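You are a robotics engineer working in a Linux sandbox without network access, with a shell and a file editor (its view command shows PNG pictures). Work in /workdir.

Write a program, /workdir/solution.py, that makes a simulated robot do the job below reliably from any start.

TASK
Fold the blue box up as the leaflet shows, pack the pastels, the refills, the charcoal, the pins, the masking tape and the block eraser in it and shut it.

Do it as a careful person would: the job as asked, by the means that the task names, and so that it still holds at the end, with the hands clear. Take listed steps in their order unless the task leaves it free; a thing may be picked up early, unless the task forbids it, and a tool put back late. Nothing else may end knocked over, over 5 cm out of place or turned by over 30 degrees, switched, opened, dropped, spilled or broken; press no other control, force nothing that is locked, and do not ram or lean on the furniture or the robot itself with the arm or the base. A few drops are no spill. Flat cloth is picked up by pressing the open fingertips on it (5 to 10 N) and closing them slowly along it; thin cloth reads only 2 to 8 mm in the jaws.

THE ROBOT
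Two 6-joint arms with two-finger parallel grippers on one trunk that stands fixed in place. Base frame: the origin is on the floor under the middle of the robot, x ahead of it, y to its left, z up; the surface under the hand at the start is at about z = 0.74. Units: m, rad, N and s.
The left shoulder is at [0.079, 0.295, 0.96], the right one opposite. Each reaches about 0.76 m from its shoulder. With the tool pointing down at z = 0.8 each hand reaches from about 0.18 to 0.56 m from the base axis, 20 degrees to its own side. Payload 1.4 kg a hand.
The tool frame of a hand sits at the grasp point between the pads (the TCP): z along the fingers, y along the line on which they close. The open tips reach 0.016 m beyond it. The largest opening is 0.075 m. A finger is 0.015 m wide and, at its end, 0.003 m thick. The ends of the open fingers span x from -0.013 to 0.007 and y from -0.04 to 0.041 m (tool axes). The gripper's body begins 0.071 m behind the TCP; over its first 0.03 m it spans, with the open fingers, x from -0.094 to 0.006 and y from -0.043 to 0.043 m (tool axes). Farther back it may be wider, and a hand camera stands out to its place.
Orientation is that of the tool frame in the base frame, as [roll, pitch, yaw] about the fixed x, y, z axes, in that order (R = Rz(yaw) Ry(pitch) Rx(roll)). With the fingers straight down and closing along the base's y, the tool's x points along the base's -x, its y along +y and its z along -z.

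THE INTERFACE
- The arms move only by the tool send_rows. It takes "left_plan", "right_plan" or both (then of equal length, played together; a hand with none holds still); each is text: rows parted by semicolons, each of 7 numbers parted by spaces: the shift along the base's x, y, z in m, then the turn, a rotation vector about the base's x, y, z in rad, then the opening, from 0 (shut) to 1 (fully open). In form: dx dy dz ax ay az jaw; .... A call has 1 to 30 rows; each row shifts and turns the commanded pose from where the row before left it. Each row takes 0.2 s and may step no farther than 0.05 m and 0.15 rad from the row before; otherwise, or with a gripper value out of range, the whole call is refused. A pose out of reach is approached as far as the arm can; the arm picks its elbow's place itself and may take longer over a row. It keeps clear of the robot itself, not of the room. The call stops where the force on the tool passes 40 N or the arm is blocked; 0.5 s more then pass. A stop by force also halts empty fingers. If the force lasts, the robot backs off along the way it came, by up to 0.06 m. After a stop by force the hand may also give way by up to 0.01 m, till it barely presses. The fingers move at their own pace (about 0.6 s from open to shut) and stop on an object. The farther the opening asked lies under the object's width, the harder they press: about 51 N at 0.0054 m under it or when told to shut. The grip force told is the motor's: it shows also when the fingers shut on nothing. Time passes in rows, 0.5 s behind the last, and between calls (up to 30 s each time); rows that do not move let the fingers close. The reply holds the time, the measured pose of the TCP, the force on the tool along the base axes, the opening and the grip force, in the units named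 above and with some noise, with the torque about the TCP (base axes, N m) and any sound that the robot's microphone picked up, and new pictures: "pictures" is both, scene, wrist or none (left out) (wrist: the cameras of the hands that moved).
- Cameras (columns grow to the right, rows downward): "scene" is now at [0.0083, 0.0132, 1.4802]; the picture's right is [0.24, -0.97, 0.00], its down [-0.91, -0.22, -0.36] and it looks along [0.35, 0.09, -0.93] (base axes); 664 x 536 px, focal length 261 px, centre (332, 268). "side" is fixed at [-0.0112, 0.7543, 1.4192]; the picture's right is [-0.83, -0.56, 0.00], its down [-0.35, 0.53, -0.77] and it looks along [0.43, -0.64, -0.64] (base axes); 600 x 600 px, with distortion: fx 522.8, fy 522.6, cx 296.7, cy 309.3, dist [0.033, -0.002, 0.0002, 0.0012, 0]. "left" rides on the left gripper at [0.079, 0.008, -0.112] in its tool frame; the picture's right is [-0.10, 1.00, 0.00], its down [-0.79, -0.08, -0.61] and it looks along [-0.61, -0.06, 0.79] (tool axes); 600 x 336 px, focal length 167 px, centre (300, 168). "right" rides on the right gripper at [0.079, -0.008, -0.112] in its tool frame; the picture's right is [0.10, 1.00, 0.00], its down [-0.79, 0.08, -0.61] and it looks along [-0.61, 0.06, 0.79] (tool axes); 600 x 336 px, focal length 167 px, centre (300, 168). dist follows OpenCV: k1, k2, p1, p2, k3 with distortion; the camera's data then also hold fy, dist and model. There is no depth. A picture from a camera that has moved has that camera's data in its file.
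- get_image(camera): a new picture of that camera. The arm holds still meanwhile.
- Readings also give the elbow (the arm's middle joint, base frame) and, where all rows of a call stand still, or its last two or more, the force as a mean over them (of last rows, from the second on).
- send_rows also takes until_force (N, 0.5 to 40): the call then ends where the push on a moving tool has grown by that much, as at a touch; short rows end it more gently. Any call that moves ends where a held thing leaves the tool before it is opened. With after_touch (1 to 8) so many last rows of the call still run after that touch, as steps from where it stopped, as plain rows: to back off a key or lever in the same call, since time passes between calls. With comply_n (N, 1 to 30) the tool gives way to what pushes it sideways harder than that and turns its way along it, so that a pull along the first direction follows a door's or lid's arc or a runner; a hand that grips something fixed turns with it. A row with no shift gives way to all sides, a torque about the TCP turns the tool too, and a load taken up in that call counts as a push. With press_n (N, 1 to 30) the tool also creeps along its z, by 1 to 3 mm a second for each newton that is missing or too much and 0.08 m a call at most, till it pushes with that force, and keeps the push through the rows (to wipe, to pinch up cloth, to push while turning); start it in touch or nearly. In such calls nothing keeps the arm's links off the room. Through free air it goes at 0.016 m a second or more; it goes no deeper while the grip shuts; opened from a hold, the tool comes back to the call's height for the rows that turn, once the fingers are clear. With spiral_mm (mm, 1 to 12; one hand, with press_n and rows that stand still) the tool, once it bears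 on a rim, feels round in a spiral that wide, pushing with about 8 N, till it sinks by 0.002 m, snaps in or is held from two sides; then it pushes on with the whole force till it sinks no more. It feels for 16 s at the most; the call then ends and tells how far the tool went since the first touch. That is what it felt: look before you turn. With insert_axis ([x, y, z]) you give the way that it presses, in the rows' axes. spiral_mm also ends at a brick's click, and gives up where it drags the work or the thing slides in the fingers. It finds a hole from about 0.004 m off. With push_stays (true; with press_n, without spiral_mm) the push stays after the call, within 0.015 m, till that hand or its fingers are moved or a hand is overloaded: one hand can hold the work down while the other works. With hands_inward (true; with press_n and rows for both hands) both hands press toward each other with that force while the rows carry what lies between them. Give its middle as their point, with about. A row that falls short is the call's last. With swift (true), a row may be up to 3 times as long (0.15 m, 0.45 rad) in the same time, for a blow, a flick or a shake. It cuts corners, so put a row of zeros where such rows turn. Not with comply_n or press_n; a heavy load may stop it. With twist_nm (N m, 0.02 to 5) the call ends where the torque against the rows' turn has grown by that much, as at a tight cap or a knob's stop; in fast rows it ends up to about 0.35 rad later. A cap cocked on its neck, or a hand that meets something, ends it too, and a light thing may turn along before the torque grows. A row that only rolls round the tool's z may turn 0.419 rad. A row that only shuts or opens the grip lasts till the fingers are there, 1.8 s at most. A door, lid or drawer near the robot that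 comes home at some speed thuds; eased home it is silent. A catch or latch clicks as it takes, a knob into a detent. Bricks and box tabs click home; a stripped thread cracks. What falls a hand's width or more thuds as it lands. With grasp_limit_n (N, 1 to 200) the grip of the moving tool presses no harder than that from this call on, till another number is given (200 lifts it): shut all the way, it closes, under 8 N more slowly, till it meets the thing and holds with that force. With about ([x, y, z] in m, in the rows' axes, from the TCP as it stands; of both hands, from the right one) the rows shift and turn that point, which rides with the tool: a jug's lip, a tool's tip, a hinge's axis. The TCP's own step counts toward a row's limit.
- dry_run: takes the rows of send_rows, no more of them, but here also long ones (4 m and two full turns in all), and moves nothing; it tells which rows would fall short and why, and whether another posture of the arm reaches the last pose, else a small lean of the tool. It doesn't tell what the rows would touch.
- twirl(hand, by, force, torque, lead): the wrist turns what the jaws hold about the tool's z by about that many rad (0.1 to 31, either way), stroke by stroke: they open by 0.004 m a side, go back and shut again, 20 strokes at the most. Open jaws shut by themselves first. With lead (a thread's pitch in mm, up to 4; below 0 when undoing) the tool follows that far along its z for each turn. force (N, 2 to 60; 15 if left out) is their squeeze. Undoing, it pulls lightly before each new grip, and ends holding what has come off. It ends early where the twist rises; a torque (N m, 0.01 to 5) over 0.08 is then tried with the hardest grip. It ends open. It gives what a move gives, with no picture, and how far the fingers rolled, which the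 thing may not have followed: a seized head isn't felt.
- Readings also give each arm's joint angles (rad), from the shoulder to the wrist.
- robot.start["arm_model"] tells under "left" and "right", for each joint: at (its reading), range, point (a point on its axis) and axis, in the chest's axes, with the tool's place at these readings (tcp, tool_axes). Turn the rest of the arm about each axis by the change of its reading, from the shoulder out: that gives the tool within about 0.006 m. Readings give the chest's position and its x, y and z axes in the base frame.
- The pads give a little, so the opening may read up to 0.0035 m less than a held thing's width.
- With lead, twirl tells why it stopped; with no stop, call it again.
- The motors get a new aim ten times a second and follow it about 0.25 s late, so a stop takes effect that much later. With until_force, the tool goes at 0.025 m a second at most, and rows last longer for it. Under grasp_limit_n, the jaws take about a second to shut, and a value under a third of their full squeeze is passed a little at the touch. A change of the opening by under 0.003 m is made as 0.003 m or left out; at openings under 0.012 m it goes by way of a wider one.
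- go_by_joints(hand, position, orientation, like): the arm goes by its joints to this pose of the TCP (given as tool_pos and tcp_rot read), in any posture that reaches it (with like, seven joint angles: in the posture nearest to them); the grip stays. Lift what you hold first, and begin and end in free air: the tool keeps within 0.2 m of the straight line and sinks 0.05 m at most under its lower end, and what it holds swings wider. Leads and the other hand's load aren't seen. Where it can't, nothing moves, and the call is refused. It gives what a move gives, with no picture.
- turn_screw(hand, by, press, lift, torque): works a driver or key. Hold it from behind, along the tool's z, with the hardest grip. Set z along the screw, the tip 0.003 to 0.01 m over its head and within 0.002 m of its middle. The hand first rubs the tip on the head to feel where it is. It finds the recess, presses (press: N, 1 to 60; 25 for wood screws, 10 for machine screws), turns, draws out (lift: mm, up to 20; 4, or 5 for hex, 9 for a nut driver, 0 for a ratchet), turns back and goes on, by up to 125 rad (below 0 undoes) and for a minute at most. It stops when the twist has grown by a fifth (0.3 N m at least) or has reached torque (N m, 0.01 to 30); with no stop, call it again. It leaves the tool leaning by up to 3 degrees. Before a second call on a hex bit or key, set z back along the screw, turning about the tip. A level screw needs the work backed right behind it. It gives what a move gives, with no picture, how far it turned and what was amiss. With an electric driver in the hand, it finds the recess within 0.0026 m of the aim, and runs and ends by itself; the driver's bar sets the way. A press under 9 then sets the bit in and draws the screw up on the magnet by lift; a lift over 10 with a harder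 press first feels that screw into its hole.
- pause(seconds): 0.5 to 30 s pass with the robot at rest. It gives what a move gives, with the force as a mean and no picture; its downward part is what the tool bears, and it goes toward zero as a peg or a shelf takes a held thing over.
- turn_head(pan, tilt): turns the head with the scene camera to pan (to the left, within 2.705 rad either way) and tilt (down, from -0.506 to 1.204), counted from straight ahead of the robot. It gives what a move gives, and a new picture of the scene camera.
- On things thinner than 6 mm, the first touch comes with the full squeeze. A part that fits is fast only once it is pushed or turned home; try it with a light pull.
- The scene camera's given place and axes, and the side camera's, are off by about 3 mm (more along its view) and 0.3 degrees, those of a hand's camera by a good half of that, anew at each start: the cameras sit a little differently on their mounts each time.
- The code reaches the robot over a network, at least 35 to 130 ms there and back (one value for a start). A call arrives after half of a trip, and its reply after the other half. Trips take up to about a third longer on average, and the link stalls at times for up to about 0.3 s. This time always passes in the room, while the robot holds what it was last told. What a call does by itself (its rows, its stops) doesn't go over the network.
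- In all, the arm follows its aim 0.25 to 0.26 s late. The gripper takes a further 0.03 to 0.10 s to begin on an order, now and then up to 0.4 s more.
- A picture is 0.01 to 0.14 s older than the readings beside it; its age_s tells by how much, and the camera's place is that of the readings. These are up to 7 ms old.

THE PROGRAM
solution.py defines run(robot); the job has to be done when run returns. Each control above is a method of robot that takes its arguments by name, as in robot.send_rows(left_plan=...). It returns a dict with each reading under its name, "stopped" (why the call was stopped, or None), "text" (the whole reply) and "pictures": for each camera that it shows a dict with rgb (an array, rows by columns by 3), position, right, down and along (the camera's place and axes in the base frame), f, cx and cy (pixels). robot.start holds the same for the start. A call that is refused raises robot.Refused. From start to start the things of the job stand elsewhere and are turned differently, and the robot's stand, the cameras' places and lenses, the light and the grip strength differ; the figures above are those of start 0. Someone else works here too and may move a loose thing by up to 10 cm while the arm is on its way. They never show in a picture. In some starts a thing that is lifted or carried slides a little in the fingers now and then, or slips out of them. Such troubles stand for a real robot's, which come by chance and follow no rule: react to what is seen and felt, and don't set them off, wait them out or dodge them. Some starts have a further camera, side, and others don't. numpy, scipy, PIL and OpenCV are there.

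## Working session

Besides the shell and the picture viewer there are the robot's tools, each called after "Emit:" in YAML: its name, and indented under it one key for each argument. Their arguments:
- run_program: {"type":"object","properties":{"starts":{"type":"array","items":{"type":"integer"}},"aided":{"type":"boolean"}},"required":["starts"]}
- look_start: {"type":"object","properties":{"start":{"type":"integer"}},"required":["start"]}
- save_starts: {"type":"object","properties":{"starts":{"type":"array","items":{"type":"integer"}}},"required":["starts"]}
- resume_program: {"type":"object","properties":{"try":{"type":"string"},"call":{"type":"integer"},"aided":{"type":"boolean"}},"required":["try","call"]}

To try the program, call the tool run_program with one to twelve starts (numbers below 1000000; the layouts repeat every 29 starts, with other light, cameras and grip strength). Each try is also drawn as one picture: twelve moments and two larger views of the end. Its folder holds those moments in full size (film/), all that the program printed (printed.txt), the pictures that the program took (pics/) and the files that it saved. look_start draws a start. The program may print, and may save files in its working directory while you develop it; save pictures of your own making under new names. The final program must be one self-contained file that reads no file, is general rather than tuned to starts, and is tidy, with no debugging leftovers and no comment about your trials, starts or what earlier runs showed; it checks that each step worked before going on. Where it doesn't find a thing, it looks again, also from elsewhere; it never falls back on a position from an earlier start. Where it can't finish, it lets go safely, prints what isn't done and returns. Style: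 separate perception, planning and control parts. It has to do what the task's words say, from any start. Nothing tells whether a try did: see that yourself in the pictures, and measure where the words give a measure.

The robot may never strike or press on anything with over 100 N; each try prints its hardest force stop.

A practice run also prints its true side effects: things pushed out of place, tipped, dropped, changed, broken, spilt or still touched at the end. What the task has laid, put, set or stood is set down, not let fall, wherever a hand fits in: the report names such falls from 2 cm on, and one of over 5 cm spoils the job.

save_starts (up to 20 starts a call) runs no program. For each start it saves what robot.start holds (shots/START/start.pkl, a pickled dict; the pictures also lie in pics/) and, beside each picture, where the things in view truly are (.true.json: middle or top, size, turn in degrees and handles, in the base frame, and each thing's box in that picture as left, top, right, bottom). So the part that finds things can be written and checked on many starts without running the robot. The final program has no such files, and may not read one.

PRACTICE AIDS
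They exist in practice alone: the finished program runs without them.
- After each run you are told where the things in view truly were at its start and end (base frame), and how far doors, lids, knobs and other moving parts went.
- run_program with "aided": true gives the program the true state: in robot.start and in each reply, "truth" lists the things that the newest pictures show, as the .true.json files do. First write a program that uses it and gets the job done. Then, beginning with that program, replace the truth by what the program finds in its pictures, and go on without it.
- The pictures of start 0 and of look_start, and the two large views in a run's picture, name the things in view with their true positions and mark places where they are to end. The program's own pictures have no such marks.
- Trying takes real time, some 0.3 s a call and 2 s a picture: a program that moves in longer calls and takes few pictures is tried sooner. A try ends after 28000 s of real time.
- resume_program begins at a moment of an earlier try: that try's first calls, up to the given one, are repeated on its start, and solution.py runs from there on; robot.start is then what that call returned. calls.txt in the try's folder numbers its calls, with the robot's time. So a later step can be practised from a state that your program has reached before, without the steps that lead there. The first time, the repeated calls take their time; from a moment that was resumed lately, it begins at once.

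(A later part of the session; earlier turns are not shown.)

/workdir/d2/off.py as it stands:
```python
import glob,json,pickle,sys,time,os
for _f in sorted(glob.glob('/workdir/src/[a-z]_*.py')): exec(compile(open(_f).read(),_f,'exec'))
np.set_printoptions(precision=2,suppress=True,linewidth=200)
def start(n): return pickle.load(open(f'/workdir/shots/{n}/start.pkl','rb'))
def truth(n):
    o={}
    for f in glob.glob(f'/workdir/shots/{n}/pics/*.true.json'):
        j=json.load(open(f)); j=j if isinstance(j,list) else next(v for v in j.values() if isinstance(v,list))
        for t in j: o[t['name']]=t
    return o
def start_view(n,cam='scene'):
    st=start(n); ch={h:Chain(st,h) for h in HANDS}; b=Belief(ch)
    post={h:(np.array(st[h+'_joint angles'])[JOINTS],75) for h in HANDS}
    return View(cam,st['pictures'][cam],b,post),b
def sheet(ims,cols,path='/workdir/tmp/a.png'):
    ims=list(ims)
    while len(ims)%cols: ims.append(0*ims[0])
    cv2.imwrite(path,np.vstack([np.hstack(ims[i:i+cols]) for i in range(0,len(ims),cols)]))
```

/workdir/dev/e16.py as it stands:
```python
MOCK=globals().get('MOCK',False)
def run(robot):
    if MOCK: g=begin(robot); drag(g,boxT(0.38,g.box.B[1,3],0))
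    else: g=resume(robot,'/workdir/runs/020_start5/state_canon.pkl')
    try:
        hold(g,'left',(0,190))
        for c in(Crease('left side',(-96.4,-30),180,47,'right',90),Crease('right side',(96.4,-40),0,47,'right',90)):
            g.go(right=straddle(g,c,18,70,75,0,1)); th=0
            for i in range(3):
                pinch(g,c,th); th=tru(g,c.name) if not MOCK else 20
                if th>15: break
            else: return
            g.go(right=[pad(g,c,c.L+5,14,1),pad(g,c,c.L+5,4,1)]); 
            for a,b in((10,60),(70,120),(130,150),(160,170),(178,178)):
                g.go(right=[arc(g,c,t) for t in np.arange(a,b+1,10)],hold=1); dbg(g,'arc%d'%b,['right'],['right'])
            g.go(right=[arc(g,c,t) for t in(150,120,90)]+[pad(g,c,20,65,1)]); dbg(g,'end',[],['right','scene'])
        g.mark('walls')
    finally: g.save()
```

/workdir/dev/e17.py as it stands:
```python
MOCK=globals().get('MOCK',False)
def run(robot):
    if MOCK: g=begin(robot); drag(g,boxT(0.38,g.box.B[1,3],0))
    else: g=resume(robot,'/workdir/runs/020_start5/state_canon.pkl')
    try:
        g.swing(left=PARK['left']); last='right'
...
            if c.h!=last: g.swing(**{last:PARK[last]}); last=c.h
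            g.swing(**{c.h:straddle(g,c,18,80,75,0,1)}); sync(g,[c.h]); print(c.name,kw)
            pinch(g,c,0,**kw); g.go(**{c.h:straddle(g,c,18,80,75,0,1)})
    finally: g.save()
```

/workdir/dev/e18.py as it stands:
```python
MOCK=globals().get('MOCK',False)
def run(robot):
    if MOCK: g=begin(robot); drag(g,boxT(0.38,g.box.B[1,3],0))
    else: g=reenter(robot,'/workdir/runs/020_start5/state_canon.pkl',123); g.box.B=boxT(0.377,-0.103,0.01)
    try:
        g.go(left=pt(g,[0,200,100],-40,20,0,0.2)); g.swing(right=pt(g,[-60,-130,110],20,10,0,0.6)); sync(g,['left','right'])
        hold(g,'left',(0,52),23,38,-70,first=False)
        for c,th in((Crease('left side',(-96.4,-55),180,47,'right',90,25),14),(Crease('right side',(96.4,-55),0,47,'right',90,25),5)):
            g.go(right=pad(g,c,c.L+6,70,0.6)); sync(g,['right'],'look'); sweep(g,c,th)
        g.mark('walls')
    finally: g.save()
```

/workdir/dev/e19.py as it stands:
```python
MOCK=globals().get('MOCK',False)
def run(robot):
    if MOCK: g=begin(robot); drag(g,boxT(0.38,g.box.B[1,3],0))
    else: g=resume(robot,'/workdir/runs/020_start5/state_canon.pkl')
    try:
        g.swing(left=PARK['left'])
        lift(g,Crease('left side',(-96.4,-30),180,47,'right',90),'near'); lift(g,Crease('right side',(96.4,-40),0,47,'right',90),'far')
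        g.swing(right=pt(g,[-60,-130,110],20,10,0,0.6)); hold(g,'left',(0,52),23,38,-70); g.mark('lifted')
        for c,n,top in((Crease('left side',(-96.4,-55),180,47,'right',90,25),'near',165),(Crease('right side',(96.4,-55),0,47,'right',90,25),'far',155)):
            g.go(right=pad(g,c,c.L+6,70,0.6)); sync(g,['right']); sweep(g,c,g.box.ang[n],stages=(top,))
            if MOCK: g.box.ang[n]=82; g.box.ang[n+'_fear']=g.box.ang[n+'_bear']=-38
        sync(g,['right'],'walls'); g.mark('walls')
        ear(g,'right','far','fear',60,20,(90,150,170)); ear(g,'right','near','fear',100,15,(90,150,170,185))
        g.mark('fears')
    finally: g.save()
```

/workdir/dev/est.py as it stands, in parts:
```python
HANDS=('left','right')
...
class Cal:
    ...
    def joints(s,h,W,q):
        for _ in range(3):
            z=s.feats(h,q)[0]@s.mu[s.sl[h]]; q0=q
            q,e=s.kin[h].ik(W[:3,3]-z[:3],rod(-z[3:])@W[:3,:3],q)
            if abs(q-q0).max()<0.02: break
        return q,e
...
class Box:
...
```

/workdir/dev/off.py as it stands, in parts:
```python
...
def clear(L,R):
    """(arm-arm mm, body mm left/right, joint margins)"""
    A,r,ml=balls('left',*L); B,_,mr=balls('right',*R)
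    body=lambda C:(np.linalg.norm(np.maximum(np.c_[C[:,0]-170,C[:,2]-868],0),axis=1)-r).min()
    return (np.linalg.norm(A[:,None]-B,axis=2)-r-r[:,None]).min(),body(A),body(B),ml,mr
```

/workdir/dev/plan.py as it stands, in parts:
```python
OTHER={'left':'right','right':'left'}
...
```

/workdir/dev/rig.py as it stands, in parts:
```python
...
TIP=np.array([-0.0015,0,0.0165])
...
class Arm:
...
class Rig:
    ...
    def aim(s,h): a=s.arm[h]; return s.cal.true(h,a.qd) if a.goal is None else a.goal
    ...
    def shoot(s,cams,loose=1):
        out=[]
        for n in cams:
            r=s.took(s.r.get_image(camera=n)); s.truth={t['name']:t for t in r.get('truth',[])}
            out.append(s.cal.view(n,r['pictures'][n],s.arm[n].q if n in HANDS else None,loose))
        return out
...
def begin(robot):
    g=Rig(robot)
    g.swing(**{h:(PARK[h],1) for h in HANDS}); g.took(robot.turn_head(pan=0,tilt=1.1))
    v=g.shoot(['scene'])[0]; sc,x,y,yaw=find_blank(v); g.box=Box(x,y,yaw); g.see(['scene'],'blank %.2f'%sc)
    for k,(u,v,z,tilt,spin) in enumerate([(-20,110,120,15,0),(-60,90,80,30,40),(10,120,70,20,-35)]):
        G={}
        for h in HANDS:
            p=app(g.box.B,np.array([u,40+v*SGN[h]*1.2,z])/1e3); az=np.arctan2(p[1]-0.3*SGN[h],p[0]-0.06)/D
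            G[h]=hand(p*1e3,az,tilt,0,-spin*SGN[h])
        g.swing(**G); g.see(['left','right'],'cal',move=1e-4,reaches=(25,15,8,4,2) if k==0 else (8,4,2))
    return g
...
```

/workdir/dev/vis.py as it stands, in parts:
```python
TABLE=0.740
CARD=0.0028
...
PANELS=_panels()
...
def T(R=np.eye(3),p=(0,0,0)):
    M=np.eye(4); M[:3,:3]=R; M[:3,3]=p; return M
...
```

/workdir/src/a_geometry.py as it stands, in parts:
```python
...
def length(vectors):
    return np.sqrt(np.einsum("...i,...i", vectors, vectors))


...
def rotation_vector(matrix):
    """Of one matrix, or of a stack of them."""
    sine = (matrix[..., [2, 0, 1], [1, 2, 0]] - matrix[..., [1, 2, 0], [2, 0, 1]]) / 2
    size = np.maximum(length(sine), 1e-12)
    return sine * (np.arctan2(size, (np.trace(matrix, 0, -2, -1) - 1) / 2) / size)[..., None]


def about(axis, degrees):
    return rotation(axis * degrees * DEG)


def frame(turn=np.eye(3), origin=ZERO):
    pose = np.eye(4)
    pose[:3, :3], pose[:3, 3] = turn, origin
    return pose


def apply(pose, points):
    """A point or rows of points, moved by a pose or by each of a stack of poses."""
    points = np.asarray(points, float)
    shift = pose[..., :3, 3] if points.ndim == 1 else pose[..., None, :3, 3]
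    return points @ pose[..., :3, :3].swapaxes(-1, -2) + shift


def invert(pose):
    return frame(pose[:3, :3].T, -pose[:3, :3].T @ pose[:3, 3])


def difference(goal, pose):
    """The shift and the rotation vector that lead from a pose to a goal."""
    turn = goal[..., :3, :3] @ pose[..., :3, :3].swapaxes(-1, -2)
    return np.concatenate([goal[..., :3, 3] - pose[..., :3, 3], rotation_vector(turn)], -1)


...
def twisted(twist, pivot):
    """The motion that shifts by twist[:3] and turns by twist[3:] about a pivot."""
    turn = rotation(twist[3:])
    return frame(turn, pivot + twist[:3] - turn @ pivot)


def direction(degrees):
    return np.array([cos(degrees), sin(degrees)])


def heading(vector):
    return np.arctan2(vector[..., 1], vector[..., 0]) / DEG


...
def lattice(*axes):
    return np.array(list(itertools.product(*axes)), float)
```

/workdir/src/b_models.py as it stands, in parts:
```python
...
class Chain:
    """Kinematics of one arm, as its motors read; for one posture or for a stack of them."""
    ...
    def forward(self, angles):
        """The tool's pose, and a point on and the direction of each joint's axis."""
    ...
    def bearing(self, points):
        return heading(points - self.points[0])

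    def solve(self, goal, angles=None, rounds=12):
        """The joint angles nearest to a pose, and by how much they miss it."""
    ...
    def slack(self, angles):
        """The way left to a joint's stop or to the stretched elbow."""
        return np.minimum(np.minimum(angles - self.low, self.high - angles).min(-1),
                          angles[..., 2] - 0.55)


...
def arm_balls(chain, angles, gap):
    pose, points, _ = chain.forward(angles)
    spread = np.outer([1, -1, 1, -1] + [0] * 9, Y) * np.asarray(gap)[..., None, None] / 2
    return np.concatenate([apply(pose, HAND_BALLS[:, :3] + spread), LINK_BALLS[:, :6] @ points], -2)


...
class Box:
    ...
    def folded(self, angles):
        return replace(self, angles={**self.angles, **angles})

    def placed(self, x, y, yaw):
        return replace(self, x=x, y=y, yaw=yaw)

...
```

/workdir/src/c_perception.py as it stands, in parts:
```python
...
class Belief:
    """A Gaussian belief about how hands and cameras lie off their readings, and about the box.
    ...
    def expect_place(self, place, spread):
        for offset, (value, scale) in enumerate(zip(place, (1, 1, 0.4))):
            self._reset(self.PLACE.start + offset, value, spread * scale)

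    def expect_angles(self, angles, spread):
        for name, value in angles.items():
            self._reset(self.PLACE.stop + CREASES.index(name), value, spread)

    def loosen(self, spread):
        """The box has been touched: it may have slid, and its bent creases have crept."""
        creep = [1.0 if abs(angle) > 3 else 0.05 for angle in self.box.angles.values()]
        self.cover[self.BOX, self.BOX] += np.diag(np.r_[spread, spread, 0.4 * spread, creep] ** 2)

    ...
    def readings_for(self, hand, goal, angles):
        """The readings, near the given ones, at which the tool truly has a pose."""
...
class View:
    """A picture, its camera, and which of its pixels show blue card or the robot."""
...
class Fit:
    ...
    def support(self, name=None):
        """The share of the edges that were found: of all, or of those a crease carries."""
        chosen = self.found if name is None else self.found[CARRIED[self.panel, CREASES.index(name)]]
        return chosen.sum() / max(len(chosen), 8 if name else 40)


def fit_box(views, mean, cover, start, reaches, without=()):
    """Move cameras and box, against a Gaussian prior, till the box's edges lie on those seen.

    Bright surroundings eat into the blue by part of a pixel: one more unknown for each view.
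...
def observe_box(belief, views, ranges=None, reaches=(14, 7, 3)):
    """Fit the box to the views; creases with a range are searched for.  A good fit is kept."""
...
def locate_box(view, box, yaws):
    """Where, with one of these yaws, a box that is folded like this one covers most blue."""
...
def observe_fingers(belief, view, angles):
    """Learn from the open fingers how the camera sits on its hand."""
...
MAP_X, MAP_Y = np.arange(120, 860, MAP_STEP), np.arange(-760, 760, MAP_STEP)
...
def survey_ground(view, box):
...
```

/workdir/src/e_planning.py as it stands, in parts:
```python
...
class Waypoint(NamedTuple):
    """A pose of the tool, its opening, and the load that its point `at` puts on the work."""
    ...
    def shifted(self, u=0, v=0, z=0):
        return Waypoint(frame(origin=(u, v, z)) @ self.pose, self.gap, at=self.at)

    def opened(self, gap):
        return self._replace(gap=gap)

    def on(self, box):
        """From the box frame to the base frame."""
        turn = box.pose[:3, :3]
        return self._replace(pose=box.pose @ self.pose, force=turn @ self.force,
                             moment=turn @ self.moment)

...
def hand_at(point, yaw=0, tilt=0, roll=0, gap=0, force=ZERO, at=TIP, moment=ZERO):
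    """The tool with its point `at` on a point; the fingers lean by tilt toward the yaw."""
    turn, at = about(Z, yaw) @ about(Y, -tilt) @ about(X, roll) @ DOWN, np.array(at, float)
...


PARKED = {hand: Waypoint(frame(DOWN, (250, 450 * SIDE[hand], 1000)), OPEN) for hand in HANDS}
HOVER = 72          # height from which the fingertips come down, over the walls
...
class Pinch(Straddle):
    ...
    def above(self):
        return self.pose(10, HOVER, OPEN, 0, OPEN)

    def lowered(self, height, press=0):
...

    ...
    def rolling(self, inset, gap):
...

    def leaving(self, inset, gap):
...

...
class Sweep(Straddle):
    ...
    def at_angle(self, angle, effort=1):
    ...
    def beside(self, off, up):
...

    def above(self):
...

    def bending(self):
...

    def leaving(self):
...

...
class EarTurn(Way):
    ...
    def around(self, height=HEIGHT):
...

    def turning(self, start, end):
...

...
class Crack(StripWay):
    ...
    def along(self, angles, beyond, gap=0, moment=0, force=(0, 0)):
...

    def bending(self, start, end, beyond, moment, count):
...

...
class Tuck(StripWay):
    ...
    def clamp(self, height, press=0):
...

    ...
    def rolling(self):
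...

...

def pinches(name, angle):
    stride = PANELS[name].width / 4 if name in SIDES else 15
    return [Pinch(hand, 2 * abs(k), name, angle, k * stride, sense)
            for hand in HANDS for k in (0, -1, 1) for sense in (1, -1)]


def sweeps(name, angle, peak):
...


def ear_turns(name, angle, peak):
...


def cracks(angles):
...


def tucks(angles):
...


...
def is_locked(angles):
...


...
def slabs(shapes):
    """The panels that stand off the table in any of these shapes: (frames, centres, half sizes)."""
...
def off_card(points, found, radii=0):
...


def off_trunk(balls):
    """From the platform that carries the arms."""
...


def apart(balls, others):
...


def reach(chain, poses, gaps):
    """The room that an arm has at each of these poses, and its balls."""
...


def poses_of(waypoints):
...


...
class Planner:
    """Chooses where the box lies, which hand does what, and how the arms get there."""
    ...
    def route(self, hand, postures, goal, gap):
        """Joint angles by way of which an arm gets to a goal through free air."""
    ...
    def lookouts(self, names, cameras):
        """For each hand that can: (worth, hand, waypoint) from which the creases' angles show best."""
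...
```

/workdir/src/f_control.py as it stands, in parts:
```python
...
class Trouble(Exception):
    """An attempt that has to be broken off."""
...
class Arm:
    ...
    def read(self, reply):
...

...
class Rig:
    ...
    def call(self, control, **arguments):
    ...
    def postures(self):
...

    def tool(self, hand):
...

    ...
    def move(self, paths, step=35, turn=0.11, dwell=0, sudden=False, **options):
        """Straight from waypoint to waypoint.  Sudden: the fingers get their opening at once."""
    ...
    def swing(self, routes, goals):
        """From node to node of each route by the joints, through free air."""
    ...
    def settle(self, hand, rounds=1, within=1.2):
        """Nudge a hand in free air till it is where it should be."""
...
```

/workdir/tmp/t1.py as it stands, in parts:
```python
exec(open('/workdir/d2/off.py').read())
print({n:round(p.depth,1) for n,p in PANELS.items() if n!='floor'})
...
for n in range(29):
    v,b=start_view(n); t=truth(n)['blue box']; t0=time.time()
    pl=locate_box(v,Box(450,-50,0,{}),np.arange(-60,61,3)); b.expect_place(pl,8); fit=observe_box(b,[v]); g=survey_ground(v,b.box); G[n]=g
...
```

```bash
cd /workdir; python3 - <<'E'
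p='/workdir/src/e_planning.py'; s=open(p).read()
s=s.replace('''def pinches(name, angle):''','''def lid_point(back, lid, along, flap=0, down=0, out=0):
    """(v, z) so far along the lid, then down the flap, then off the outer face."""
    return (np.array([PANELS["back"].hinge[1], CARD / 2]) + 47.1 * direction(back)
            + along * direction(back + lid) + down * direction(back + lid + flap)
            + out * direction(back + lid + flap - 90))


@dataclass
class LidWay(Way):
    """The left hand works on the lid, from behind; the right hand holds the front wall."""
    back: float
    lid: float
    flap: float
    tilt: float
    MIDDLE, LID = -5, PANELS["lid"].depth

    def holding(self, height=27, gap=0, force=(0, 0)):
        return hand_at([self.MIDDLE, -70.8, height], gap=gap, force=np.r_[0, force])

    def partner_keys(self):
        return [self.holding()] * len(self.keys())


@dataclass
class LidLift(LidWay):
    """Takes the flap and lifts the lid with the back wall off the table."""

    def pose(self, back, down=21, gap=0, pull=0):
        flap = min(self.flap - 0.35 * back, 80 - 0.7 * back)
        return hand_at(np.r_[self.MIDDLE, lid_point(back, self.lid, self.LID, flap, down)], 0, self.tilt,
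                       back + self.lid + flap - 90, gap, np.r_[0, pull * direction(back + 90)])

    def keys(self):
        return [self.pose(self.back, 75, 30), self.pose(self.back), self.pose(25), self.pose(50),
                self.pose(24, 65, 30)]


@dataclass
class LidPush(LidWay):
    """Pushes the lifted lid up from below till the back wall stands."""

    def pose(self, back, off=0, push=0):
        slope = max(back, 48)
        point = (lid_point(back, self.lid, self.LID, out=CARD / 2) - 22 * direction(slope)
                 + off * direction(slope - 90))
        return hand_at(np.r_[self.MIDDLE, point], 0, self.tilt, -58, 0,
                       np.r_[0, push * direction(back + 90)], [0, -3, TIP[2]])

    def keys(self):
        return [self.pose(self.back, 30).shifted(0, 25, 45), self.pose(self.back, 30),
                self.pose(60), self.pose(94), self.pose(48, 25).shifted(0, 30, 30)]


@dataclass
class LidClose(LidWay):
    """The left hand spans lid and back wall; the right one holds against it, then guides the flap."""
    ROLL, AJAR = 66, 68

    def spanning(self, back, lid, push=0, slant=0, off=12, out=0, brace=0):
        """The leading finger on the lid, the trailing one so far off the back wall."""
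        lid = max(lid, self.lid)
        point = lid_point(back, lid, np.interp(lid, [30, 60], [48, 56]), out=CARD / 2 + out)
        trail = np.array([75.5 + off, 32]) - point
        if back < 90:
            gap, roll = min(OPEN, (point[1] - 36) / 0.92), self.ROLL
        elif length(trail) < OPEN:
            gap, roll = length(trail), min(self.ROLL, -heading(trail))
        else:
            gap, roll = OPEN, min(self.ROLL, np.arccos(min(trail[0] / OPEN, 1)) / DEG)
        force = np.r_[0, push * direction(90 + back + lid + slant)] - brace * Y
        at = [0, -gap / 2 - np.interp(back + lid + roll, [170, 185], [3, 0]), TIP[2]]
        return hand_at(np.r_[self.MIDDLE, point], 0, self.tilt, -roll, gap, force, at)

    def backstop(self, roll, push, off=0):
        return hand_at([self.MIDDLE, -75.5 - off, 30 + roll / 7], 0, self.tilt, roll, 30, push * Y,
                       [TIP[0], -15, TIP[2]])

    def pointing(self, point, force=(0, 0)):
        return hand_at(np.r_[self.MIDDLE, point], 0, self.tilt, self.ROLL, 0, np.r_[0, force])

    def on_flap(self, lid, flap, push, down, out=2):
        return self.pointing(lid_point(90, lid, self.LID, flap, down, out), push * direction(180 + lid + flap))

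    def start(self):
        return self.spanning(self.back, self.lid, out=15).shifted(0, 60, 40)

    def raising(self):
        """(left, right) waypoints till the lid leans over the box."""
        backs = np.linspace(min(self.back, 85), 90, 6)
        return [(self.spanning(back, 0, (back - backs[0]) / 20), self.holding(force=(hold, -8)))
                for back, hold in zip(backs, (0, 0, 0, 1, 1, 2))] + [
            (self.spanning(90, lid, push), self.holding(force=(hold, -8)))
            for lid, push, hold in ((12, 4, 3), (22, 6, 4), (30, 6.5, 4))]

    def handing_over(self):
        return [(self.spanning(90, 30, 6.5), self.holding(force=(4, 0)))] + [
            (self.spanning(90, lid, 6.5), self.backstop(roll, 4))
            for lid, roll in ((30, 10), (33, 25), (36, 40), (38, 55))]

    def lowering(self):
        return [(self.spanning(90, lid, push, slant, off), self.backstop(55, hold))
                for lid, push, slant, off, hold in ((45, 6.5, 3, 10, 3), (52, 6, 6, 7, 2),
                                                    (60, 5, 8, 6, 1.5), (self.AJAR, 4.5, 10, 5, 1))]

    def ready(self):
        return self.spanning(90, self.AJAR, 4.5, 10, 1), self.on_flap(self.AJAR, self.flap, 0, 24, 15)

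    def tucking(self):
        stages = [(self.AJAR, push, flap, bend, down) for push, flap, bend, down in zip(
            (4, 3, 3, 3.5), np.linspace(self.flap, 110, 4), (0, 1.5, 3.5, 5.5), (28, 26, 24, 22))]
        stages += [(72, 5, 108, 5.5, 21), (77, 5, 106, 6, 18)]
        return [(self.spanning(90, lid, push, 10, 1, brace=0.88 * bend), self.on_flap(lid, flap, bend, down))
                for lid, push, flap, bend, down in stages]

    def pressing(self):
        return [(self.spanning(90, 81, 5, 5, 1, brace=4), self.on_flap(81, 100, 5, 12)),
                (self.spanning(90, 84, 5, 0, 1), self.pointing((-85, 62))),
                (self.spanning(90, 90, 9, 0, 1), self.pointing((-95, 70)))]

    def _pairs(self):
        return ([(self.start(), self.holding())] + self.raising()[::4] + self.handing_over()[2::2]
                + self.lowering()[-1:] + self.tucking()[3::2] + self.pressing()[::2])

    def keys(self):
        return [left for left, _ in self._pairs()]

    def partner_keys(self):
        return [right for _, right in self._pairs()]


def lid_ways(kind, angles, tilts):
    return [kind("left", abs(tilt - tilts[0]) / 2, angles["back"], angles["lid"], angles["flap"], tilt)
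            for tilt in tilts]


def pinches(name, angle):''')
open(p,'w').write(s)
p='/workdir/src/c_perception.py'; s=open(p).read()
s=s.replace('''        return chosen.sum() / max(len(chosen), 8 if name else 40)
''','''        return chosen.sum() / max(len(chosen), 8 if name else 40)

    @property
    def refuted(self):
        return len(self.found) >= 60 and self.support() < 0.5
''')
open(p,'w').write(s)
E
cat > src/g_workcell.py <<'E'
class Lost(Trouble):
    """The box is not where it was last seen."""


class Unfinished(Exception):
    """The job cannot go on."""


class Workcell:
    """Ties looking, planning and moving together.  Its waypoints are in the box frame."""

    def __init__(self, robot):
        self.rig = Rig(robot)
        self.belief = self.rig.belief
        self.ground = None
        self.hand_cameras = {}      # in the tool frame, each with its pixels that the fingers leave free
        self.holds = {}             # the waypoint with which a hand holds the box

    @property
    def box(self):
        return self.belief.box

    @property
    def planner(self):
        return Planner(self.belief, self.ground)

    # ---- moving

    def go(self, hand, *waypoints, **options):
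        """A hand that holds the box meanwhile leans against what the other one pushes."""
        paths = {hand: [waypoint.on(self.box) for waypoint in waypoints]}
        for holder, hold in self.holds.items():
            paths.setdefault(holder, [
                hold._replace(pose=self.rig.aim(holder), force=hold.force - waypoint.force * [0.8, 0.8, 0])
                for waypoint in paths[hand]])
        self.rig.move(paths, **options)

    def go_both(self, pairs, **options):
        self.rig.move({hand: [waypoint.on(self.box) for waypoint in path]
                       for hand, path in zip(HANDS, zip(*pairs))}, **options)

    def place(self, hand, *waypoints, rounds=1, within=1.2):
        """Go through free air and come to rest right on the last waypoint."""
        self.go(hand, *waypoints, dwell=1)
        self.rig.settle(hand, rounds, within)

    def shut(self, hand, waypoint, force):
        self.go(hand, waypoint, sudden=True, dwell=4, grasp_limit_n=force)
        return self.rig.arms[hand].gap

    def release(self, hand, waypoint, *onward):
        self.go(hand, *[waypoint] * 3, *onward, sudden=True, grasp_limit_n=200)

    def travel(self, goals):
        """To these waypoints, given in the base frame, by the joints."""
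        self.rig.swing({hand: self.planner.route(hand, self.rig.postures(),
                                                 self.rig.readings_for(hand, goal.pose), goal.gap)
                        for hand, goal in goals.items()}, goals)

    def park(self, *hands):
        for hand in hands:
            if length(difference(self.rig.tool(hand), PARKED[hand].pose)[:3]) > 40:
                self.travel({hand: PARKED[hand]})

    def approach(self, hand, waypoint):
        """Bring a hand near its work and see from there how the box lies."""
        if OTHER[hand] not in self.holds:
            self.park(OTHER[hand])
        self.travel({hand: waypoint.on(self.box)})
        self.look(hand)

    def hold(self, hand, waypoint):
        self.go(hand, waypoint, step=4)
        self.holds[hand] = waypoint.on(self.box)

    def hold_down(self, hand, waypoint):
        self.approach(hand, waypoint.shifted(z=HOVER))
        self.place(hand, waypoint.shifted(z=7))
        self.hold(hand, waypoint)

    def unhold(self):
        for hand in list(self.holds):
            self.park(OTHER[hand])
            del self.holds[hand]
            here = self.rig.here(hand)
            here = here.opened(here.gap or 35)
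            self.rig.move({hand: [here] * 3 + [here.shifted(z=8), here.shifted(z=HOVER - 7)]},
                          sudden=True, grasp_limit_n=200)

    def let_go(self):
        """Loosen the fingers and draw the hands out, wherever they are."""
        holders, self.holds = self.holds, {}
        for hand in sorted(HANDS, key=lambda hand: hand in holders):
            for _ in range(3):
                here = self.rig.here(hand).opened(min(self.rig.arms[hand].gap + 18, OPEN))
                if here.pose[2, 3] > TABLE + 220:
                    break
                out = here.shifted(*(-40 * here.pose[:3, 2]))
                try:
                    self.rig.move({hand: [here] * 3 + [out, out.shifted(z=40)]},
                                  step=20, sudden=True, grasp_limit_n=200)
                    self.park(hand)
                    break
                except Trouble:
                    continue

    # ---- looking

    def view(self, name):
        picture = self.rig.call("get_image", camera=name)["pictures"][name]
        return View(name, picture, self.belief, self.rig.postures())

    def observe(self, views, **options):
        fit = observe_box(self.belief, views, **options)
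        for arm in self.rig.arms.values():
            arm.goal = None
        return fit

    def look(self, hand, spread=3):
        self.belief.loosen(spread)
        if self.observe([self.view(hand)]).refuted:
            raise Lost("the box is not where it was")

    def find_box(self, swing=30, ranges=None):
        """Search the whole table with the head camera."""
        self.park(*HANDS)
        for pan in (0, 0.3, -0.3):
            self.rig.call("turn_head", pan=pan, tilt=1.1)
            view = self.view("scene")
            place = locate_box(view, self.box, self.box.yaw + np.arange(-swing, swing + 1, 3))
            if place:
                self.belief.expect_place(place, 8)
                self.observe([view], ranges=ranges)
                return view
        raise Unfinished("the box is nowhere to be seen")

    def measure(self, ranges):
        """Find the angles of some creases, and the place of the box, with the hands off it."""
        for search in (False, True):
            if search:
                self.find_box(ranges=ranges)
            views = []
            for _, hand, waypoint in self.planner.lookouts(ranges, self.hand_cameras):
                self.park(OTHER[hand])
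                self.travel({hand: waypoint})
                views.append(self.view(hand))
                self.belief.loosen(5)
                fit = self.observe(views, ranges=ranges)
                if fit.support() > 0.7 and all(fit.support(name) > 0.5 for name in ranges):
                    return
            if views and fit.support() > 0.6:
                return

    def get_ready(self):
        """Find the blank and the free table, and learn how the hands lie off their readings."""
        self.rig.swing({hand: [self.rig.readings_for(hand, PARKED[hand].pose)] for hand in HANDS}, PARKED)
        self.belief.expect_place((450, -50, 0), 100)
        self.ground = survey_ground(self.find_box(swing=75), self.box)
        for number, (u, v, height, tilt, turn) in enumerate(
                [(-20, 132, 120, 15, 0), (-60, 108, 80, 30, 40), (10, 144, 70, 20, -35)]):
            goals = {}
            for hand in HANDS:
                point = apply(self.box.pose, [u, 40 + v * SIDE[hand], height])
                aimed = hand_at(point, self.belief.chains[hand].bearing(point), tilt).pose
                spun = twisted(np.r_[ZERO, aimed[:3, 2] * turn * SIDE[hand] * DEG], point) @ aimed
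                goals[hand] = Waypoint(spun, OPEN)
            self.rig.swing({hand: [self.rig.readings_for(hand, goals[hand].pose)] for hand in HANDS}, goals)
            views = [self.view(hand) for hand in HANDS]
            for view in views:
                angles = self.rig.arms[view.name].angles
                observe_fingers(self.belief, view, angles)
                mount = invert(self.belief.chains[view.name].forward(angles)[0]) @ view.told.pose
                self.hand_cameras.setdefault(view.name, (replace(view.told, pose=mount), view.free))
            self.observe(views, reaches=(8, 4) if number else (25, 15, 8, 4))

E
cat > src/h_skills.py <<'E'
# ======================================================================================
# Skills
# ======================================================================================

def slide(cell, grip, goal):
    """Move the box over the table by one of its walls."""
    hand = grip.hand
    cell.approach(hand, grip.pose(HOVER, 40))
    cell.place(hand, grip.pose(gap=40))
    if cell.shut(hand, grip.pose(), 25) > 14:
        raise Trouble("the wall is not between the fingers")
    box = cell.box
    places = np.linspace((box.x, box.y, box.yaw), (goal.x, goal.y, goal.yaw), 6)
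    lifted = grip.pose().shifted(z=3)
    cell.rig.move({hand: [lifted.on(box.placed(*place)) for place in places] + [grip.pose().on(goal)]},
                  step=14, turn=0.05, dwell=1)
    cell.belief.expect_place(places[-1], 5)
    cell.release(hand, grip.pose(gap=40), grip.pose(HOVER + 15, 40))
    cell.look(hand)


def prepare(cell, ways, shapes=(), spots=(), press=23):
    """Choose a way, slide the box if there is no room for any, and hold it down."""
    plan = cell.planner.arrange(ways, shapes, spots, press)
    if plan.grip:
        slide(cell, plan.grip, plan.box)
        plan = cell.planner.arrange(ways, shapes, spots, press, stay=True)
    if plan.room < 0:
        raise Trouble("the arms have no room for it")
    if plan.hold:
        cell.hold_down(OTHER[plan.way.hand], plan.hold)
    return plan.way


def shapes_with(cell, *changes):
    return [cell.box.angles] + [cell.box.folded(change).angles for change in changes]


def pinch_up(cell, name):
    way = prepare(cell, pinches(name, max(cell.box.angles[name], 0)))
    hand = way.hand
    cell.approach(hand, way.above())
    cell.place(hand, way.lowered(14), way.lowered(7), rounds=2)
    cell.go(hand, way.lowered(CARD, way.PRESS), step=4)
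    gap = cell.shut(hand, way.shut(), 15)
    inset = way.inset(invert(cell.box.pose) @ cell.rig.tool(hand), gap)
    cell.go(hand, *way.rolling(inset, gap), turn=0.14)
    cell.go(hand, *way.leaving(inset, gap), sudden=True, grasp_limit_n=200)
    cell.belief.expect_angles({name: 15}, 8)


def sweep_over(cell, name, peak, seconds):
    if name in SIDES:
        spots = lattice((0, -40, 40), (50, -50, 0, 100, -100, 150))
    elif name == "flap":
        spots = lattice((0, -35, 35), (150, 100, 180))
    else:
        spots = lattice((0, -40, 40), (140, 100, 240, 50))
    way = prepare(cell, sweeps(name, cell.box.angles[name], peak),
                  shapes_with(cell, {name: 90}, {name: peak}), spots)
    hand = way.hand
    cell.approach(hand, way.above())
    cell.place(hand, way.beside(14, 3))
    cell.go(hand, way.beside(8, 0), way.at_angle(way.angle), dwell=1)
    cell.go(hand, *way.bending(), dwell=5 * seconds)
    cell.go(hand, *way.leaving())
    cell.belief.expect_angles({name: 0.57 * peak}, 8)


def turn_ear(cell, name, peak):
    side, end = np.sign(PANELS[name].hinge)
    spots = lattice((0, -50 * side, 50 * side), -end * np.array([40, 100, 150]))
    way = prepare(cell, ear_turns(name, cell.box.angles[name], peak),
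                  shapes_with(cell, *({name: angle} for angle in (45, 90, 120, peak))), spots, 20)
    hand = way.hand
    cell.approach(hand, way.around(HOVER))
    cell.place(hand, way.around(55))
    cell.place(hand, way.around())
    cell.shut(hand, way.pose(way.first, 0), 40)
    cell.go(hand, *way.turning(way.first, peak), dwell=20)
    cell.go(hand, *way.turning(peak, 88))
    cell.release(hand, way.pose(88, 22), way.pose(88, 22, HOVER))
    cell.belief.expect_angles({name: 85}, 8)


def strip_angles(cell):
    return tuple(cell.box.angles[name] for name in STRIP)


def crack_strip(cell):
    way = prepare(cell, cracks(strip_angles(cell)), shapes_with(cell), lattice((0, -40, 40), (50, 100)))
    hand, approach, on_top = way.hand, way.approach(), way.ON_TOP
    cell.approach(hand, approach[0])
    cell.place(hand, approach[1])
    cell.go(hand, *approach[2:], step=12)
    cell.go(hand, way.along((70, 2, 20), 10, 20), way.along((62, 2, 20), 6, 14), dwell=1)
    cell.shut(hand, way.along((62, 2, 20), 6), 200)
    cell.go(hand, *way.bending((62, 2, 20), (35, 10, 100), 6, 250, 10), dwell=5)
    cell.go(hand, *way.bending((35, 10, 100), (62, 2, 12), 6, 0, 8))
    cell.go(hand, *[way.along((62, 2, 8), 6, 14)] * 3, way.along((62, 0, 0), on_top, 14), sudden=True, dwell=1)
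    cell.rig.settle(hand, 2, 0.6)
    cell.shut(hand, way.along((62, 0, 0), on_top), 200)
    cell.go(hand, *way.bending((62, 0, 0), (55, 40, 0), on_top, 350, 6),
            *way.bending((55, 40, 0), (32, 110, 0), on_top, 300, 9), dwell=15)
    cell.go(hand, *way.bending((32, 110, 0), (42, 65, 0), on_top, 50, 5))
    cell.release(hand, *(way.along((42, 65, 0), beyond, 25).opened(37) for beyond in (on_top, 60)))
    cell.belief.expect_angles(dict(zip(STRIP, (38, 53, 17))), 8)


def tuck_strip(cell):
    shapes = shapes_with(cell, *(dict(zip(STRIP, (90, angle, angle))) for angle in (45, 90)))
    way = prepare(cell, tucks(strip_angles(cell)), shapes, lattice((0, -40, 40), (35, 50)))
    hand = way.hand
    cell.approach(hand, way.start().shifted(0, -25, 45))
    cell.place(hand, way.start().shifted(0, -14, 12))
    cell.go(hand, way.start(), dwell=1)
    cell.go(hand, *way.raising(), step=12)
    cell.go(hand, *way.rolling(), step=12, dwell=4)
    cell.shut(hand, way.clamp(22), 15)
    cell.go(hand, way.clamp(19, 20), way.clamp(16, 28), step=2, dwell=2)
    cell.release(hand, way.clamp(16).opened(37), way.clamp(86).opened(37))
    cell.belief.expect_angles(dict(zip(STRIP, (89.5, 81, 98))), 8)


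def hold_front_wall(cell, way):
    cell.approach("right", way.holding(HOVER + 12, 35))
    cell.place("right", way.holding(gap=35))
    if not 4 < cell.shut("right", way.holding(), 200) < 14:
        raise Trouble("the front wall is not between the fingers")
    cell.hold("right", way.holding(force=(0, -8)))


def lift_lid(cell):
    way = prepare(cell, lid_ways(LidLift, cell.box.angles, (25, 15, 35)))
    hold_front_wall(cell, way)
    cell.approach("left", way.pose(way.back, 75, 30))
    cell.place("left", way.pose(way.back, gap=30))
    cell.shut("left", way.pose(way.back), 25)
    cell.go("left", *(way.pose(back, pull=1.3) for back in np.linspace(way.back, 50, 8)[1:]), dwell=3)
    cell.go("left", *map(way.pose, (41, 32, 24)))
    cell.release("left", way.pose(24, gap=30), way.pose(24, 65, 30))
    cell.belief.expect_angles({"back": 22}, 8)


def push_lid_up(cell):
    way = prepare(cell, lid_ways(LidPush, cell.box.angles, (25, 15, 35)))
    hold_front_wall(cell, way)
    cell.approach("left", way.keys()[0])
    cell.place("left", way.pose(way.back, 30))
    cell.go("left", *(way.pose(back, push=1.3) for back in np.linspace(way.back, 94, 10)), dwell=15)
    cell.go("left", *map(way.pose, (80, 65, 50)), way.pose(48, 25), way.keys()[-1])
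    cell.belief.expect_angles({"back": 39}, 8)


def close_lid(cell):
    way = prepare(cell, lid_ways(LidClose, cell.box.angles, (0, 10)))
    hold_front_wall(cell, way)
    cell.approach("left", way.start())
    cell.place("left", way.spanning(way.back, way.lid, out=12))
    cell.holds.clear()
    cell.go_both(way.raising(), step=15)
    cell.go_both(way.handing_over(), dwell=1)
    cell.go_both(way.lowering(), step=10, dwell=1)
    cell.place("right", way.backstop(55, 0, 6), way.backstop(55, 0, 45), way.pointing((-125, 86)))
    cell.belief.expect_angles({"back": 88, "lid": way.AJAR, "flap": way.flap}, 4)
    cell.look("right", 6)
    way = replace(way, flap=cell.box.angles["flap"])
    cell.go_both([way.ready()], dwell=1)
    for hand in HANDS:
        cell.rig.settle(hand)
    cell.go_both(way.tucking(), step=8, dwell=1)
    cell.go_both(way.pressing(), step=10, dwell=1)
    cell.go_both([(way.spanning(90, 90).shifted(0, 15, 30).opened(OPEN), way.pointing((-110, 90)))])
    cell.belief.expect_angles({"back": 89, "lid": 91, "flap": 88}, 5)

E
cat > src/k_job.py <<'E'
# ======================================================================================
# The job
# ======================================================================================

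def attempt(cell, ranges, skill, *arguments):
    """Try a skill; then, with the hands off, see how the creases that it moves have come to rest."""
    try:
        skill(cell, *arguments)
        cell.unhold()
    except Trouble as trouble:
        cell.let_go()
        if isinstance(trouble, Lost):
            cell.find_box(ranges=ranges)
    try:
        cell.measure(ranges)
    except Trouble:
        cell.let_go()


def lift_panel(cell, name, enough=12):
    for _ in range(7):
        if cell.box.angles[name] >= enough:
            return True
        attempt(cell, {name: (0, 48, 8)}, pinch_up, name)
    return cell.box.angles[name] >= 0.75 * enough


def raise_panel(cell, name, peak, seconds, wanted, enough):
    """Bend a panel so far that it comes to rest at about the wanted angle."""
    for _ in range(4):
        if not lift_panel(cell, name):
            return False
        attempt(cell, {name: (0, 110, 10)}, sweep_over, name, peak, seconds)
        angle = cell.box.angles[name]
        if angle >= enough:
            return True
        if angle > wanted - 25:
            peak = min(peak + (wanted - angle) / 0.6, 166)
    return cell.box.angles[name] >= enough - 6


def fold_ear(cell, name):
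    for peak in (146, 152, 158):
        attempt(cell, {name: (-10, 110, 10)}, turn_ear, name, peak)
        if cell.box.angles[name] >= 72:
            return True
    return False


def lock_front_wall(cell):
    ranges = dict(zip(STRIP, [(0, 90, 15), (0, 90, 30), (10, 100, 18)]))
    tucked = 0
    for _ in range(9):
        front, top, inner = strip_angles(cell)
        if front < 15 and inner < 14:
            lift_panel(cell, "inner", 17)
        if top + inner < 52 or tucked == 2:
            attempt(cell, ranges, crack_strip)
            tucked = 0
        else:
            attempt(cell, ranges, tuck_strip)
            tucked += 1
        if is_locked(cell.box.angles):
            return True
    return False


def raise_back_wall(cell):
    ranges = {"back": (0, 60, 10), "flap": (40, 90, 10)}
    for _ in range(6):
        attempt(cell, ranges, lift_lid if cell.box.angles["back"] < 15 else push_lid_up)
        if cell.box.angles["back"] >= 33:
            return True
    return False


def shut_box(cell):
    ranges = {"back": (30, 90, 15), "lid": (0, 96, 12)}
    for _ in range(5):
        attempt(cell, ranges, close_lid)
        if cell.box.angles["back"] + cell.box.angles["lid"] > 172:
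            return True
    return False


STEPS = [
    *((f"raise the {side} side wall", raise_panel, side, 141, 4, 85, 77) for side in SIDES),
    ("lift the inner wall", lift_panel, "inner", 17),
    *((f"turn in the {side} {end} ear", fold_ear, f"{side} {end} ear")
      for end in ("front", "back") for side in SIDES),
    ("lock the front wall", lock_front_wall),
    *((f"fold the {side} lid wing", raise_panel, f"{side} wing", 152, 5, 89, 85) for side in SIDES),
    ("fold the lid flap", raise_panel, "flap", 136, 0, 66, 56),
    ("raise the back wall", raise_back_wall),
    ("shut the lid", shut_box)]


def run(robot):
    cell, left = Workcell(robot), list(STEPS)
    try:
        cell.get_ready()
        while left and left[0][1](cell, *left[0][2:]):
            del left[0]
        cell.park(*HANDS)
    except (Trouble, Unfinished) as reason:
        print("Stopped:", reason)
        cell.let_go()
    print("Not done: " + "; ".join(step[0] for step in left) if left else "The box is packed and shut.")
E
cat > d2/mock.py <<'E'
# mock.py [first-last step] starts... : planning with ideal arms and no vision
exec(open('/workdir/d2/off.py').read())
import traceback
Arm.PLAY=np.zeros(6); Arm.STIFFNESS=Arm.STIFFNESS*1e9; Belief.ARM_MEAN=Belief.ARM_MEAN*0
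V=os.environ.get('V'); LOG=[]; TIGHT={}
def _play(s,tracks,dwell,**k):
    s.n=getattr(s,'n',0)+1; cell=CELL[0]
    fr=[f for f in traceback.extract_stack() if 'skills' in f.filename or 'job' in f.filename]; loc='%s:%d'%(fr[-1].name,fr[-1].lineno) if fr else 'lib'
    Q={h:np.array([p[0] for p in tracks[h]]) if h in tracks else s.arms[h].angles[None] for h in HANDS}
    G={h:np.array([p[1] for p in tracks[h]],float) if h in tracks else np.array([s.arms[h].gap],float) for h in HANDS}
    B={h:arm_balls(s.belief.chains[h],Q[h],G[h]) for h in HANDS}; s.t=getattr(s,'t',0)+0.6+0.2*(max(map(len,Q.values()))+dwell)
    def note(k,v,lim):
        if v<lim and v<TIGHT.get((loc,k),99): TIGHT[loc,k]=v
    note('arms',apart(B['left'],B['right']).min(),12)
    for h in tracks:
        ch=s.belief.chains[h]; note('body',off_trunk(B[h]).min(),6); note('joint',100*ch.slack(Q[h]).min(),3)
        P=apply(invert(cell.box.pose)@ch.forward(Q[h])[0],HAND_BODY); note('hull',min(off_card(P,slabs([cell.box.angles])).min(),P[...,2].min()-5),5)
        a=s.arms[h]; a.angles=a.wanted=a.expected=a.aimed=a.commanded=Q[h][-1]; a.opening=G[h][-1]; a.gap=max(G[h][-1],9); a.wrench=tracks[h][-1][2]
        if 'pinch' in loc and G[h][-1]==0: a.gap=46
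Rig._play=_play
Workcell.look=lambda s,*a:None
def measure(s,ranges):
    L=s.planner.lookouts(ranges,s.hand_cameras); _,h,w=L[0]; s.park(OTHER[h]); s.travel({h:w})
    if V: print('   lookout',[(round(x[0],1),x[1][0]) for x in L])
    if 'inner' in ranges and len(ranges)==1: s.belief.expect_angles({'inner':21},1)
    for n in ranges:
        if n in SIDES or 'wing' in n:
            if s.box.angles[n]>50: s.belief.expect_angles({n:86},1)
Workcell.measure=measure
def mock_ground(n,box):
    v,b=start_view(n); g=survey_ground(v,box); m=np.ones(g.distance.shape,np.uint8); T=truth(n)
    for k,t in T.items():
        if k.endswith('pad'):
            P=lattice((-.5,.5),(-.5,.5))[[0,1,3,2]]*t['size'][:2]@about(Z,t['yaw'])[:2,:2].T*1e3+np.array(t['centre'][:2])*1e3
            cv2.fillPoly(m,[np.rint((P-(MAP_X[0],MAP_Y[0]))/4)[:,::-1].astype(np.int32)],0)
    for k,items in(('felt',('pastels','charcoal','masking tape')),('cork',('refills','pins','block eraser'))):
        if k+' pad' not in T:
            C=np.array([T[i]['centre'][:2] for i in items if i in T])*1e3; y=T[next(i for i in items if i in T)]['yaw']
            if len(C)==3:
                e=np.linalg.svd(C-C.mean(0))[2]; P=lattice((-130,130),(-58,58))[[0,1,3,2]]@e+C.mean(0)
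                cv2.fillPoly(m,[np.rint((P-(MAP_X[0],MAP_Y[0]))/4)[:,::-1].astype(np.int32)],0)
            else: print('no',k,'pad',n)
    g.distance=4*(cv2.distanceTransform(m,cv2.DIST_L2,5)-0.5); return g
_arr=Planner.arrange
def arrange(s,ways,*a,**k):
    t0=time.time(); p=_arr(s,ways,*a,**k); w=p.way
    d=type(ways[0]).__name__[:5]+' '+''.join(x[0] for x in getattr(ways[0],'name','').split())
    if p.grip: LOG.append('%s>%.0f,%.0f,%.0f'%(d,p.box.x,p.box.y,p.box.yaw))
    elif p.room<10: LOG.append('%s!%.0f'%(d,p.room))
    if V: print(d,'room %.0f score %.0f'%(p.room,p.score),w and {k:v for k,v in vars(w).items() if k in('hand','offset','sense','tilt','first')},p.hold and apply(p.hold.pose,TIP_CORNER).round(),'%.1fs'%(time.time()-t0))
    return p
Planner.arrange=arrange
def attempt(cell,ranges,skill,*a): skill(cell,*a); cell.unhold(); cell.measure(ranges)
class Fake: pass
CELL=[0]; exec(os.environ.get('X',''))
for n in map(int,sys.argv[1:]):
    t0=time.time(); LOG.clear(); TIGHT.clear(); r=Fake(); r.start=start(n); c=CELL[0]=Workcell(r); t=truth(n)['blue box']
    c.belief.expect_place((t['centre'][0]*1e3,t['centre'][1]*1e3,t['yaw']),1); c.ground=mock_ground(n,c.box); b0=c.box
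    for h in HANDS:
        v,b=start_view(n,h); c.hand_cameras[h]=(replace(v.told,pose=invert(b.chains[h].forward(c.rig.arms[h].angles)[0])@v.told.pose),v.free)
    try:
        c.rig.swing({h:[c.rig.readings_for(h,PARKED[h].pose)] for h in HANDS},PARKED)
        for st in STEPS:
            if not st[1](c,*st[2:]): LOG.append('FALSE '+st[0]); break
    except Trouble as e: LOG.append('TROUBLE %s %s'%(st[0],e))
    print(n,'(%.0f,%.0f,%.0f)'%(b0.x,b0.y,b0.yaw),'; '.join(LOG),'|',' '.join('%s %s %.0f'%(*k,v) for k,v in TIGHT.items()),'| %d calls %.0fs cpu %.0f'%(c.rig.n,c.rig.t,time.time()-t0),flush=True)
E
export OMP_NUM_THREADS=1 OPENBLAS_NUM_THREADS=1; V=1 python3 d2/mock.py 5 2>&1 | cut -c1-400
```

```text
Pinch n room -99 score -99 None None 0.0s
5 (441,-107,6) Pinch n!-99; TROUBLE raise the near side wall the arms have no room for it |  | 1 calls 2s cpu 0
```

```bash
cd /workdir; cat > tmp/t1.py <<'E'
exec(open('/workdir/d2/off.py').read())
st=start(5); ch=Chain(st,'left'); rng=np.random.default_rng(0)
q=ch.low+(ch.high-ch.low)*rng.uniform(.05,.95,(3000,6)); q[:,0]=rng.uniform(-1.2,1,3000); q[:,1]=rng.uniform(0,1.6,3000); q[:,2]=rng.uniform(.6,2.6,3000); q[:,4]=rng.uniform(.4,2.7,3000)
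P=ch.forward(q)[0]; k=(P[:,2,2]<-0.3)&(P[:,2,3]>740)&(P[:,2,3]<1000); P=P[k]; q=q[k]
for r in(6,8,10,12,16,30):
    t0=time.time(); a,m=ch.solve(P,rounds=r); print(r,len(P),(m<0.5).mean(),(abs(a-q).max(1)<0.02).mean(),time.time()-t0)
print(ch.forward(np.array(st['left_joint angles'])[JOINTS])[0],st['left_tool_pos'])
print(rotation_vector(about(Z,30)))
E
python3 tmp/t1.py
```

```text
6 840 0.930952380952381 0.9940476190476191 0.018796443939208984
8 840 0.9940476190476191 0.9940476190476191 0.022190093994140625
10 840 0.9940476190476191 0.9940476190476191 0.028299331665039062
12 840 0.9940476190476191 0.9940476190476191 0.03395652770996094
16 840 0.9940476190476191 0.9940476190476191 0.04381203651428223
30 840 0.9940476190476191 0.9940476190476191 0.08115148544311523
[[ -1.    -0.01  -0.01 280.79]
 [ -0.01   1.     0.   425.28]
 [  0.01   0.    -1.   974.65]
 [  0.     0.     0.     1.  ]] [0.281, 0.4251, 0.9749]
[0.   0.   0.52]
```

```bash
cd /workdir; cat > tmp/t1.py <<'E'
exec(open('/workdir/d2/off.py').read())
st=start(5); ch={h:Chain(st,h) for h in HANDS}
for box in(Box(441,-107,6,{}),Box(375,-107,0,{})):
  for w in pinches('near',0):
    if w.offset: continue
    P,G=poses_of(w.keys()); a,m=ch[w.hand].solve(box.pose@P); print(w.hand,w.sense,w.yaw,m,a[-1],reach(ch[w.hand],box.pose@P,G)[0])
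E
python3 tmp/t1.py; cat dev/e16.py dev/e17.py dev/e18.py dev/e19.py | grep -n "pinch\|Crease" | cut -c1-220
```

```text
left 1 90 [119.13 121.17 131.92] [0.77 1.31 0.64 1.37 1.14 2.06] [-99. -99. -99.]
left -1 270 [ 7.81  0.   88.59] [ 0.83  1.37  0.53  1.34  0.96 -0.71] [-99.    -0.76 -99.  ]
right 1 90 [ 0.    0.   51.24] [ 0.55  1.22  0.94  1.54  1.27 -1.24] [ 93.92  90.13 -99.  ]
right -1 270 [ 0.    0.   12.09] [0.36 1.09 1.23 1.54 1.39 1.76] [ 17.15  16.17 -99.  ]
left 1 90 [119.47 121.74 159.14] [0.85 1.63 0.03 1.54 1.07 2.06] [-99. -99. -99.]
left -1 270 [ 0.    0.   97.14] [ 0.94  1.36  0.57  1.36  0.97 -0.77] [ 35.39  30.45 -99.  ]
right 1 90 [0. 0. 0.] [ 0.63  0.99  1.42  1.4   1.15 -1.09] [34.36 31.12 21.  ]
right -1 270 [35.04 37.79  0.  ] [0.43 0.87 1.69 1.31 1.28 1.89] [-99.   -99.    25.67]
7:        for c in(Crease('left side',(-96.4,-30),180,47,'right',90),Crease('right side',(96.4,-40),0,47,'right',90)):
10:                pinch(g,c,th); th=tru(g,c.name) if not MOCK else 20
25:        for c,kw in((Crease('left side',(-96.4,-30),180,47,'right',90),dict()),(Crease('right side',(96.4,-40),0,47,'right',90),dict(lim=8)),
26:                 (Crease('inner wall',(0,-127.9),-90,44.7,'right',0),dict(lim=16)),
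27:                 (Crease('left lid wing',(-92,200),180,39,'left',-90),dict()),(Crease('right lid wing',(92,200),0,39,'left',-90),dict(lim=8)),(Crease('lid flap',(0,259.2),90,38.3,'left',0),dict(lim=16))):
30:            pinch(g,c,0,**kw); g.go(**{c.h:straddle(g,c,18,80,75,0,1)})
39:        for c,th in((Crease('left side',(-96.4,-55),180,47,'right',90,25),14),(Crease('right side',(96.4,-55),0,47,'right',90,25),5)):
49:        lift(g,Crease('left side',(-96.4,-30),180,47,'right',90),'near'); lift(g,Crease('right side',(96.4,-40),0,47,'right',90),'far')
51:        for c,n,top in((Crease('left side',(-96.4,-55),180,47,'right',90,25),'near',165),(Crease('right side',(96.4,-55),0,47,'right',90,25),'far',155)):
```

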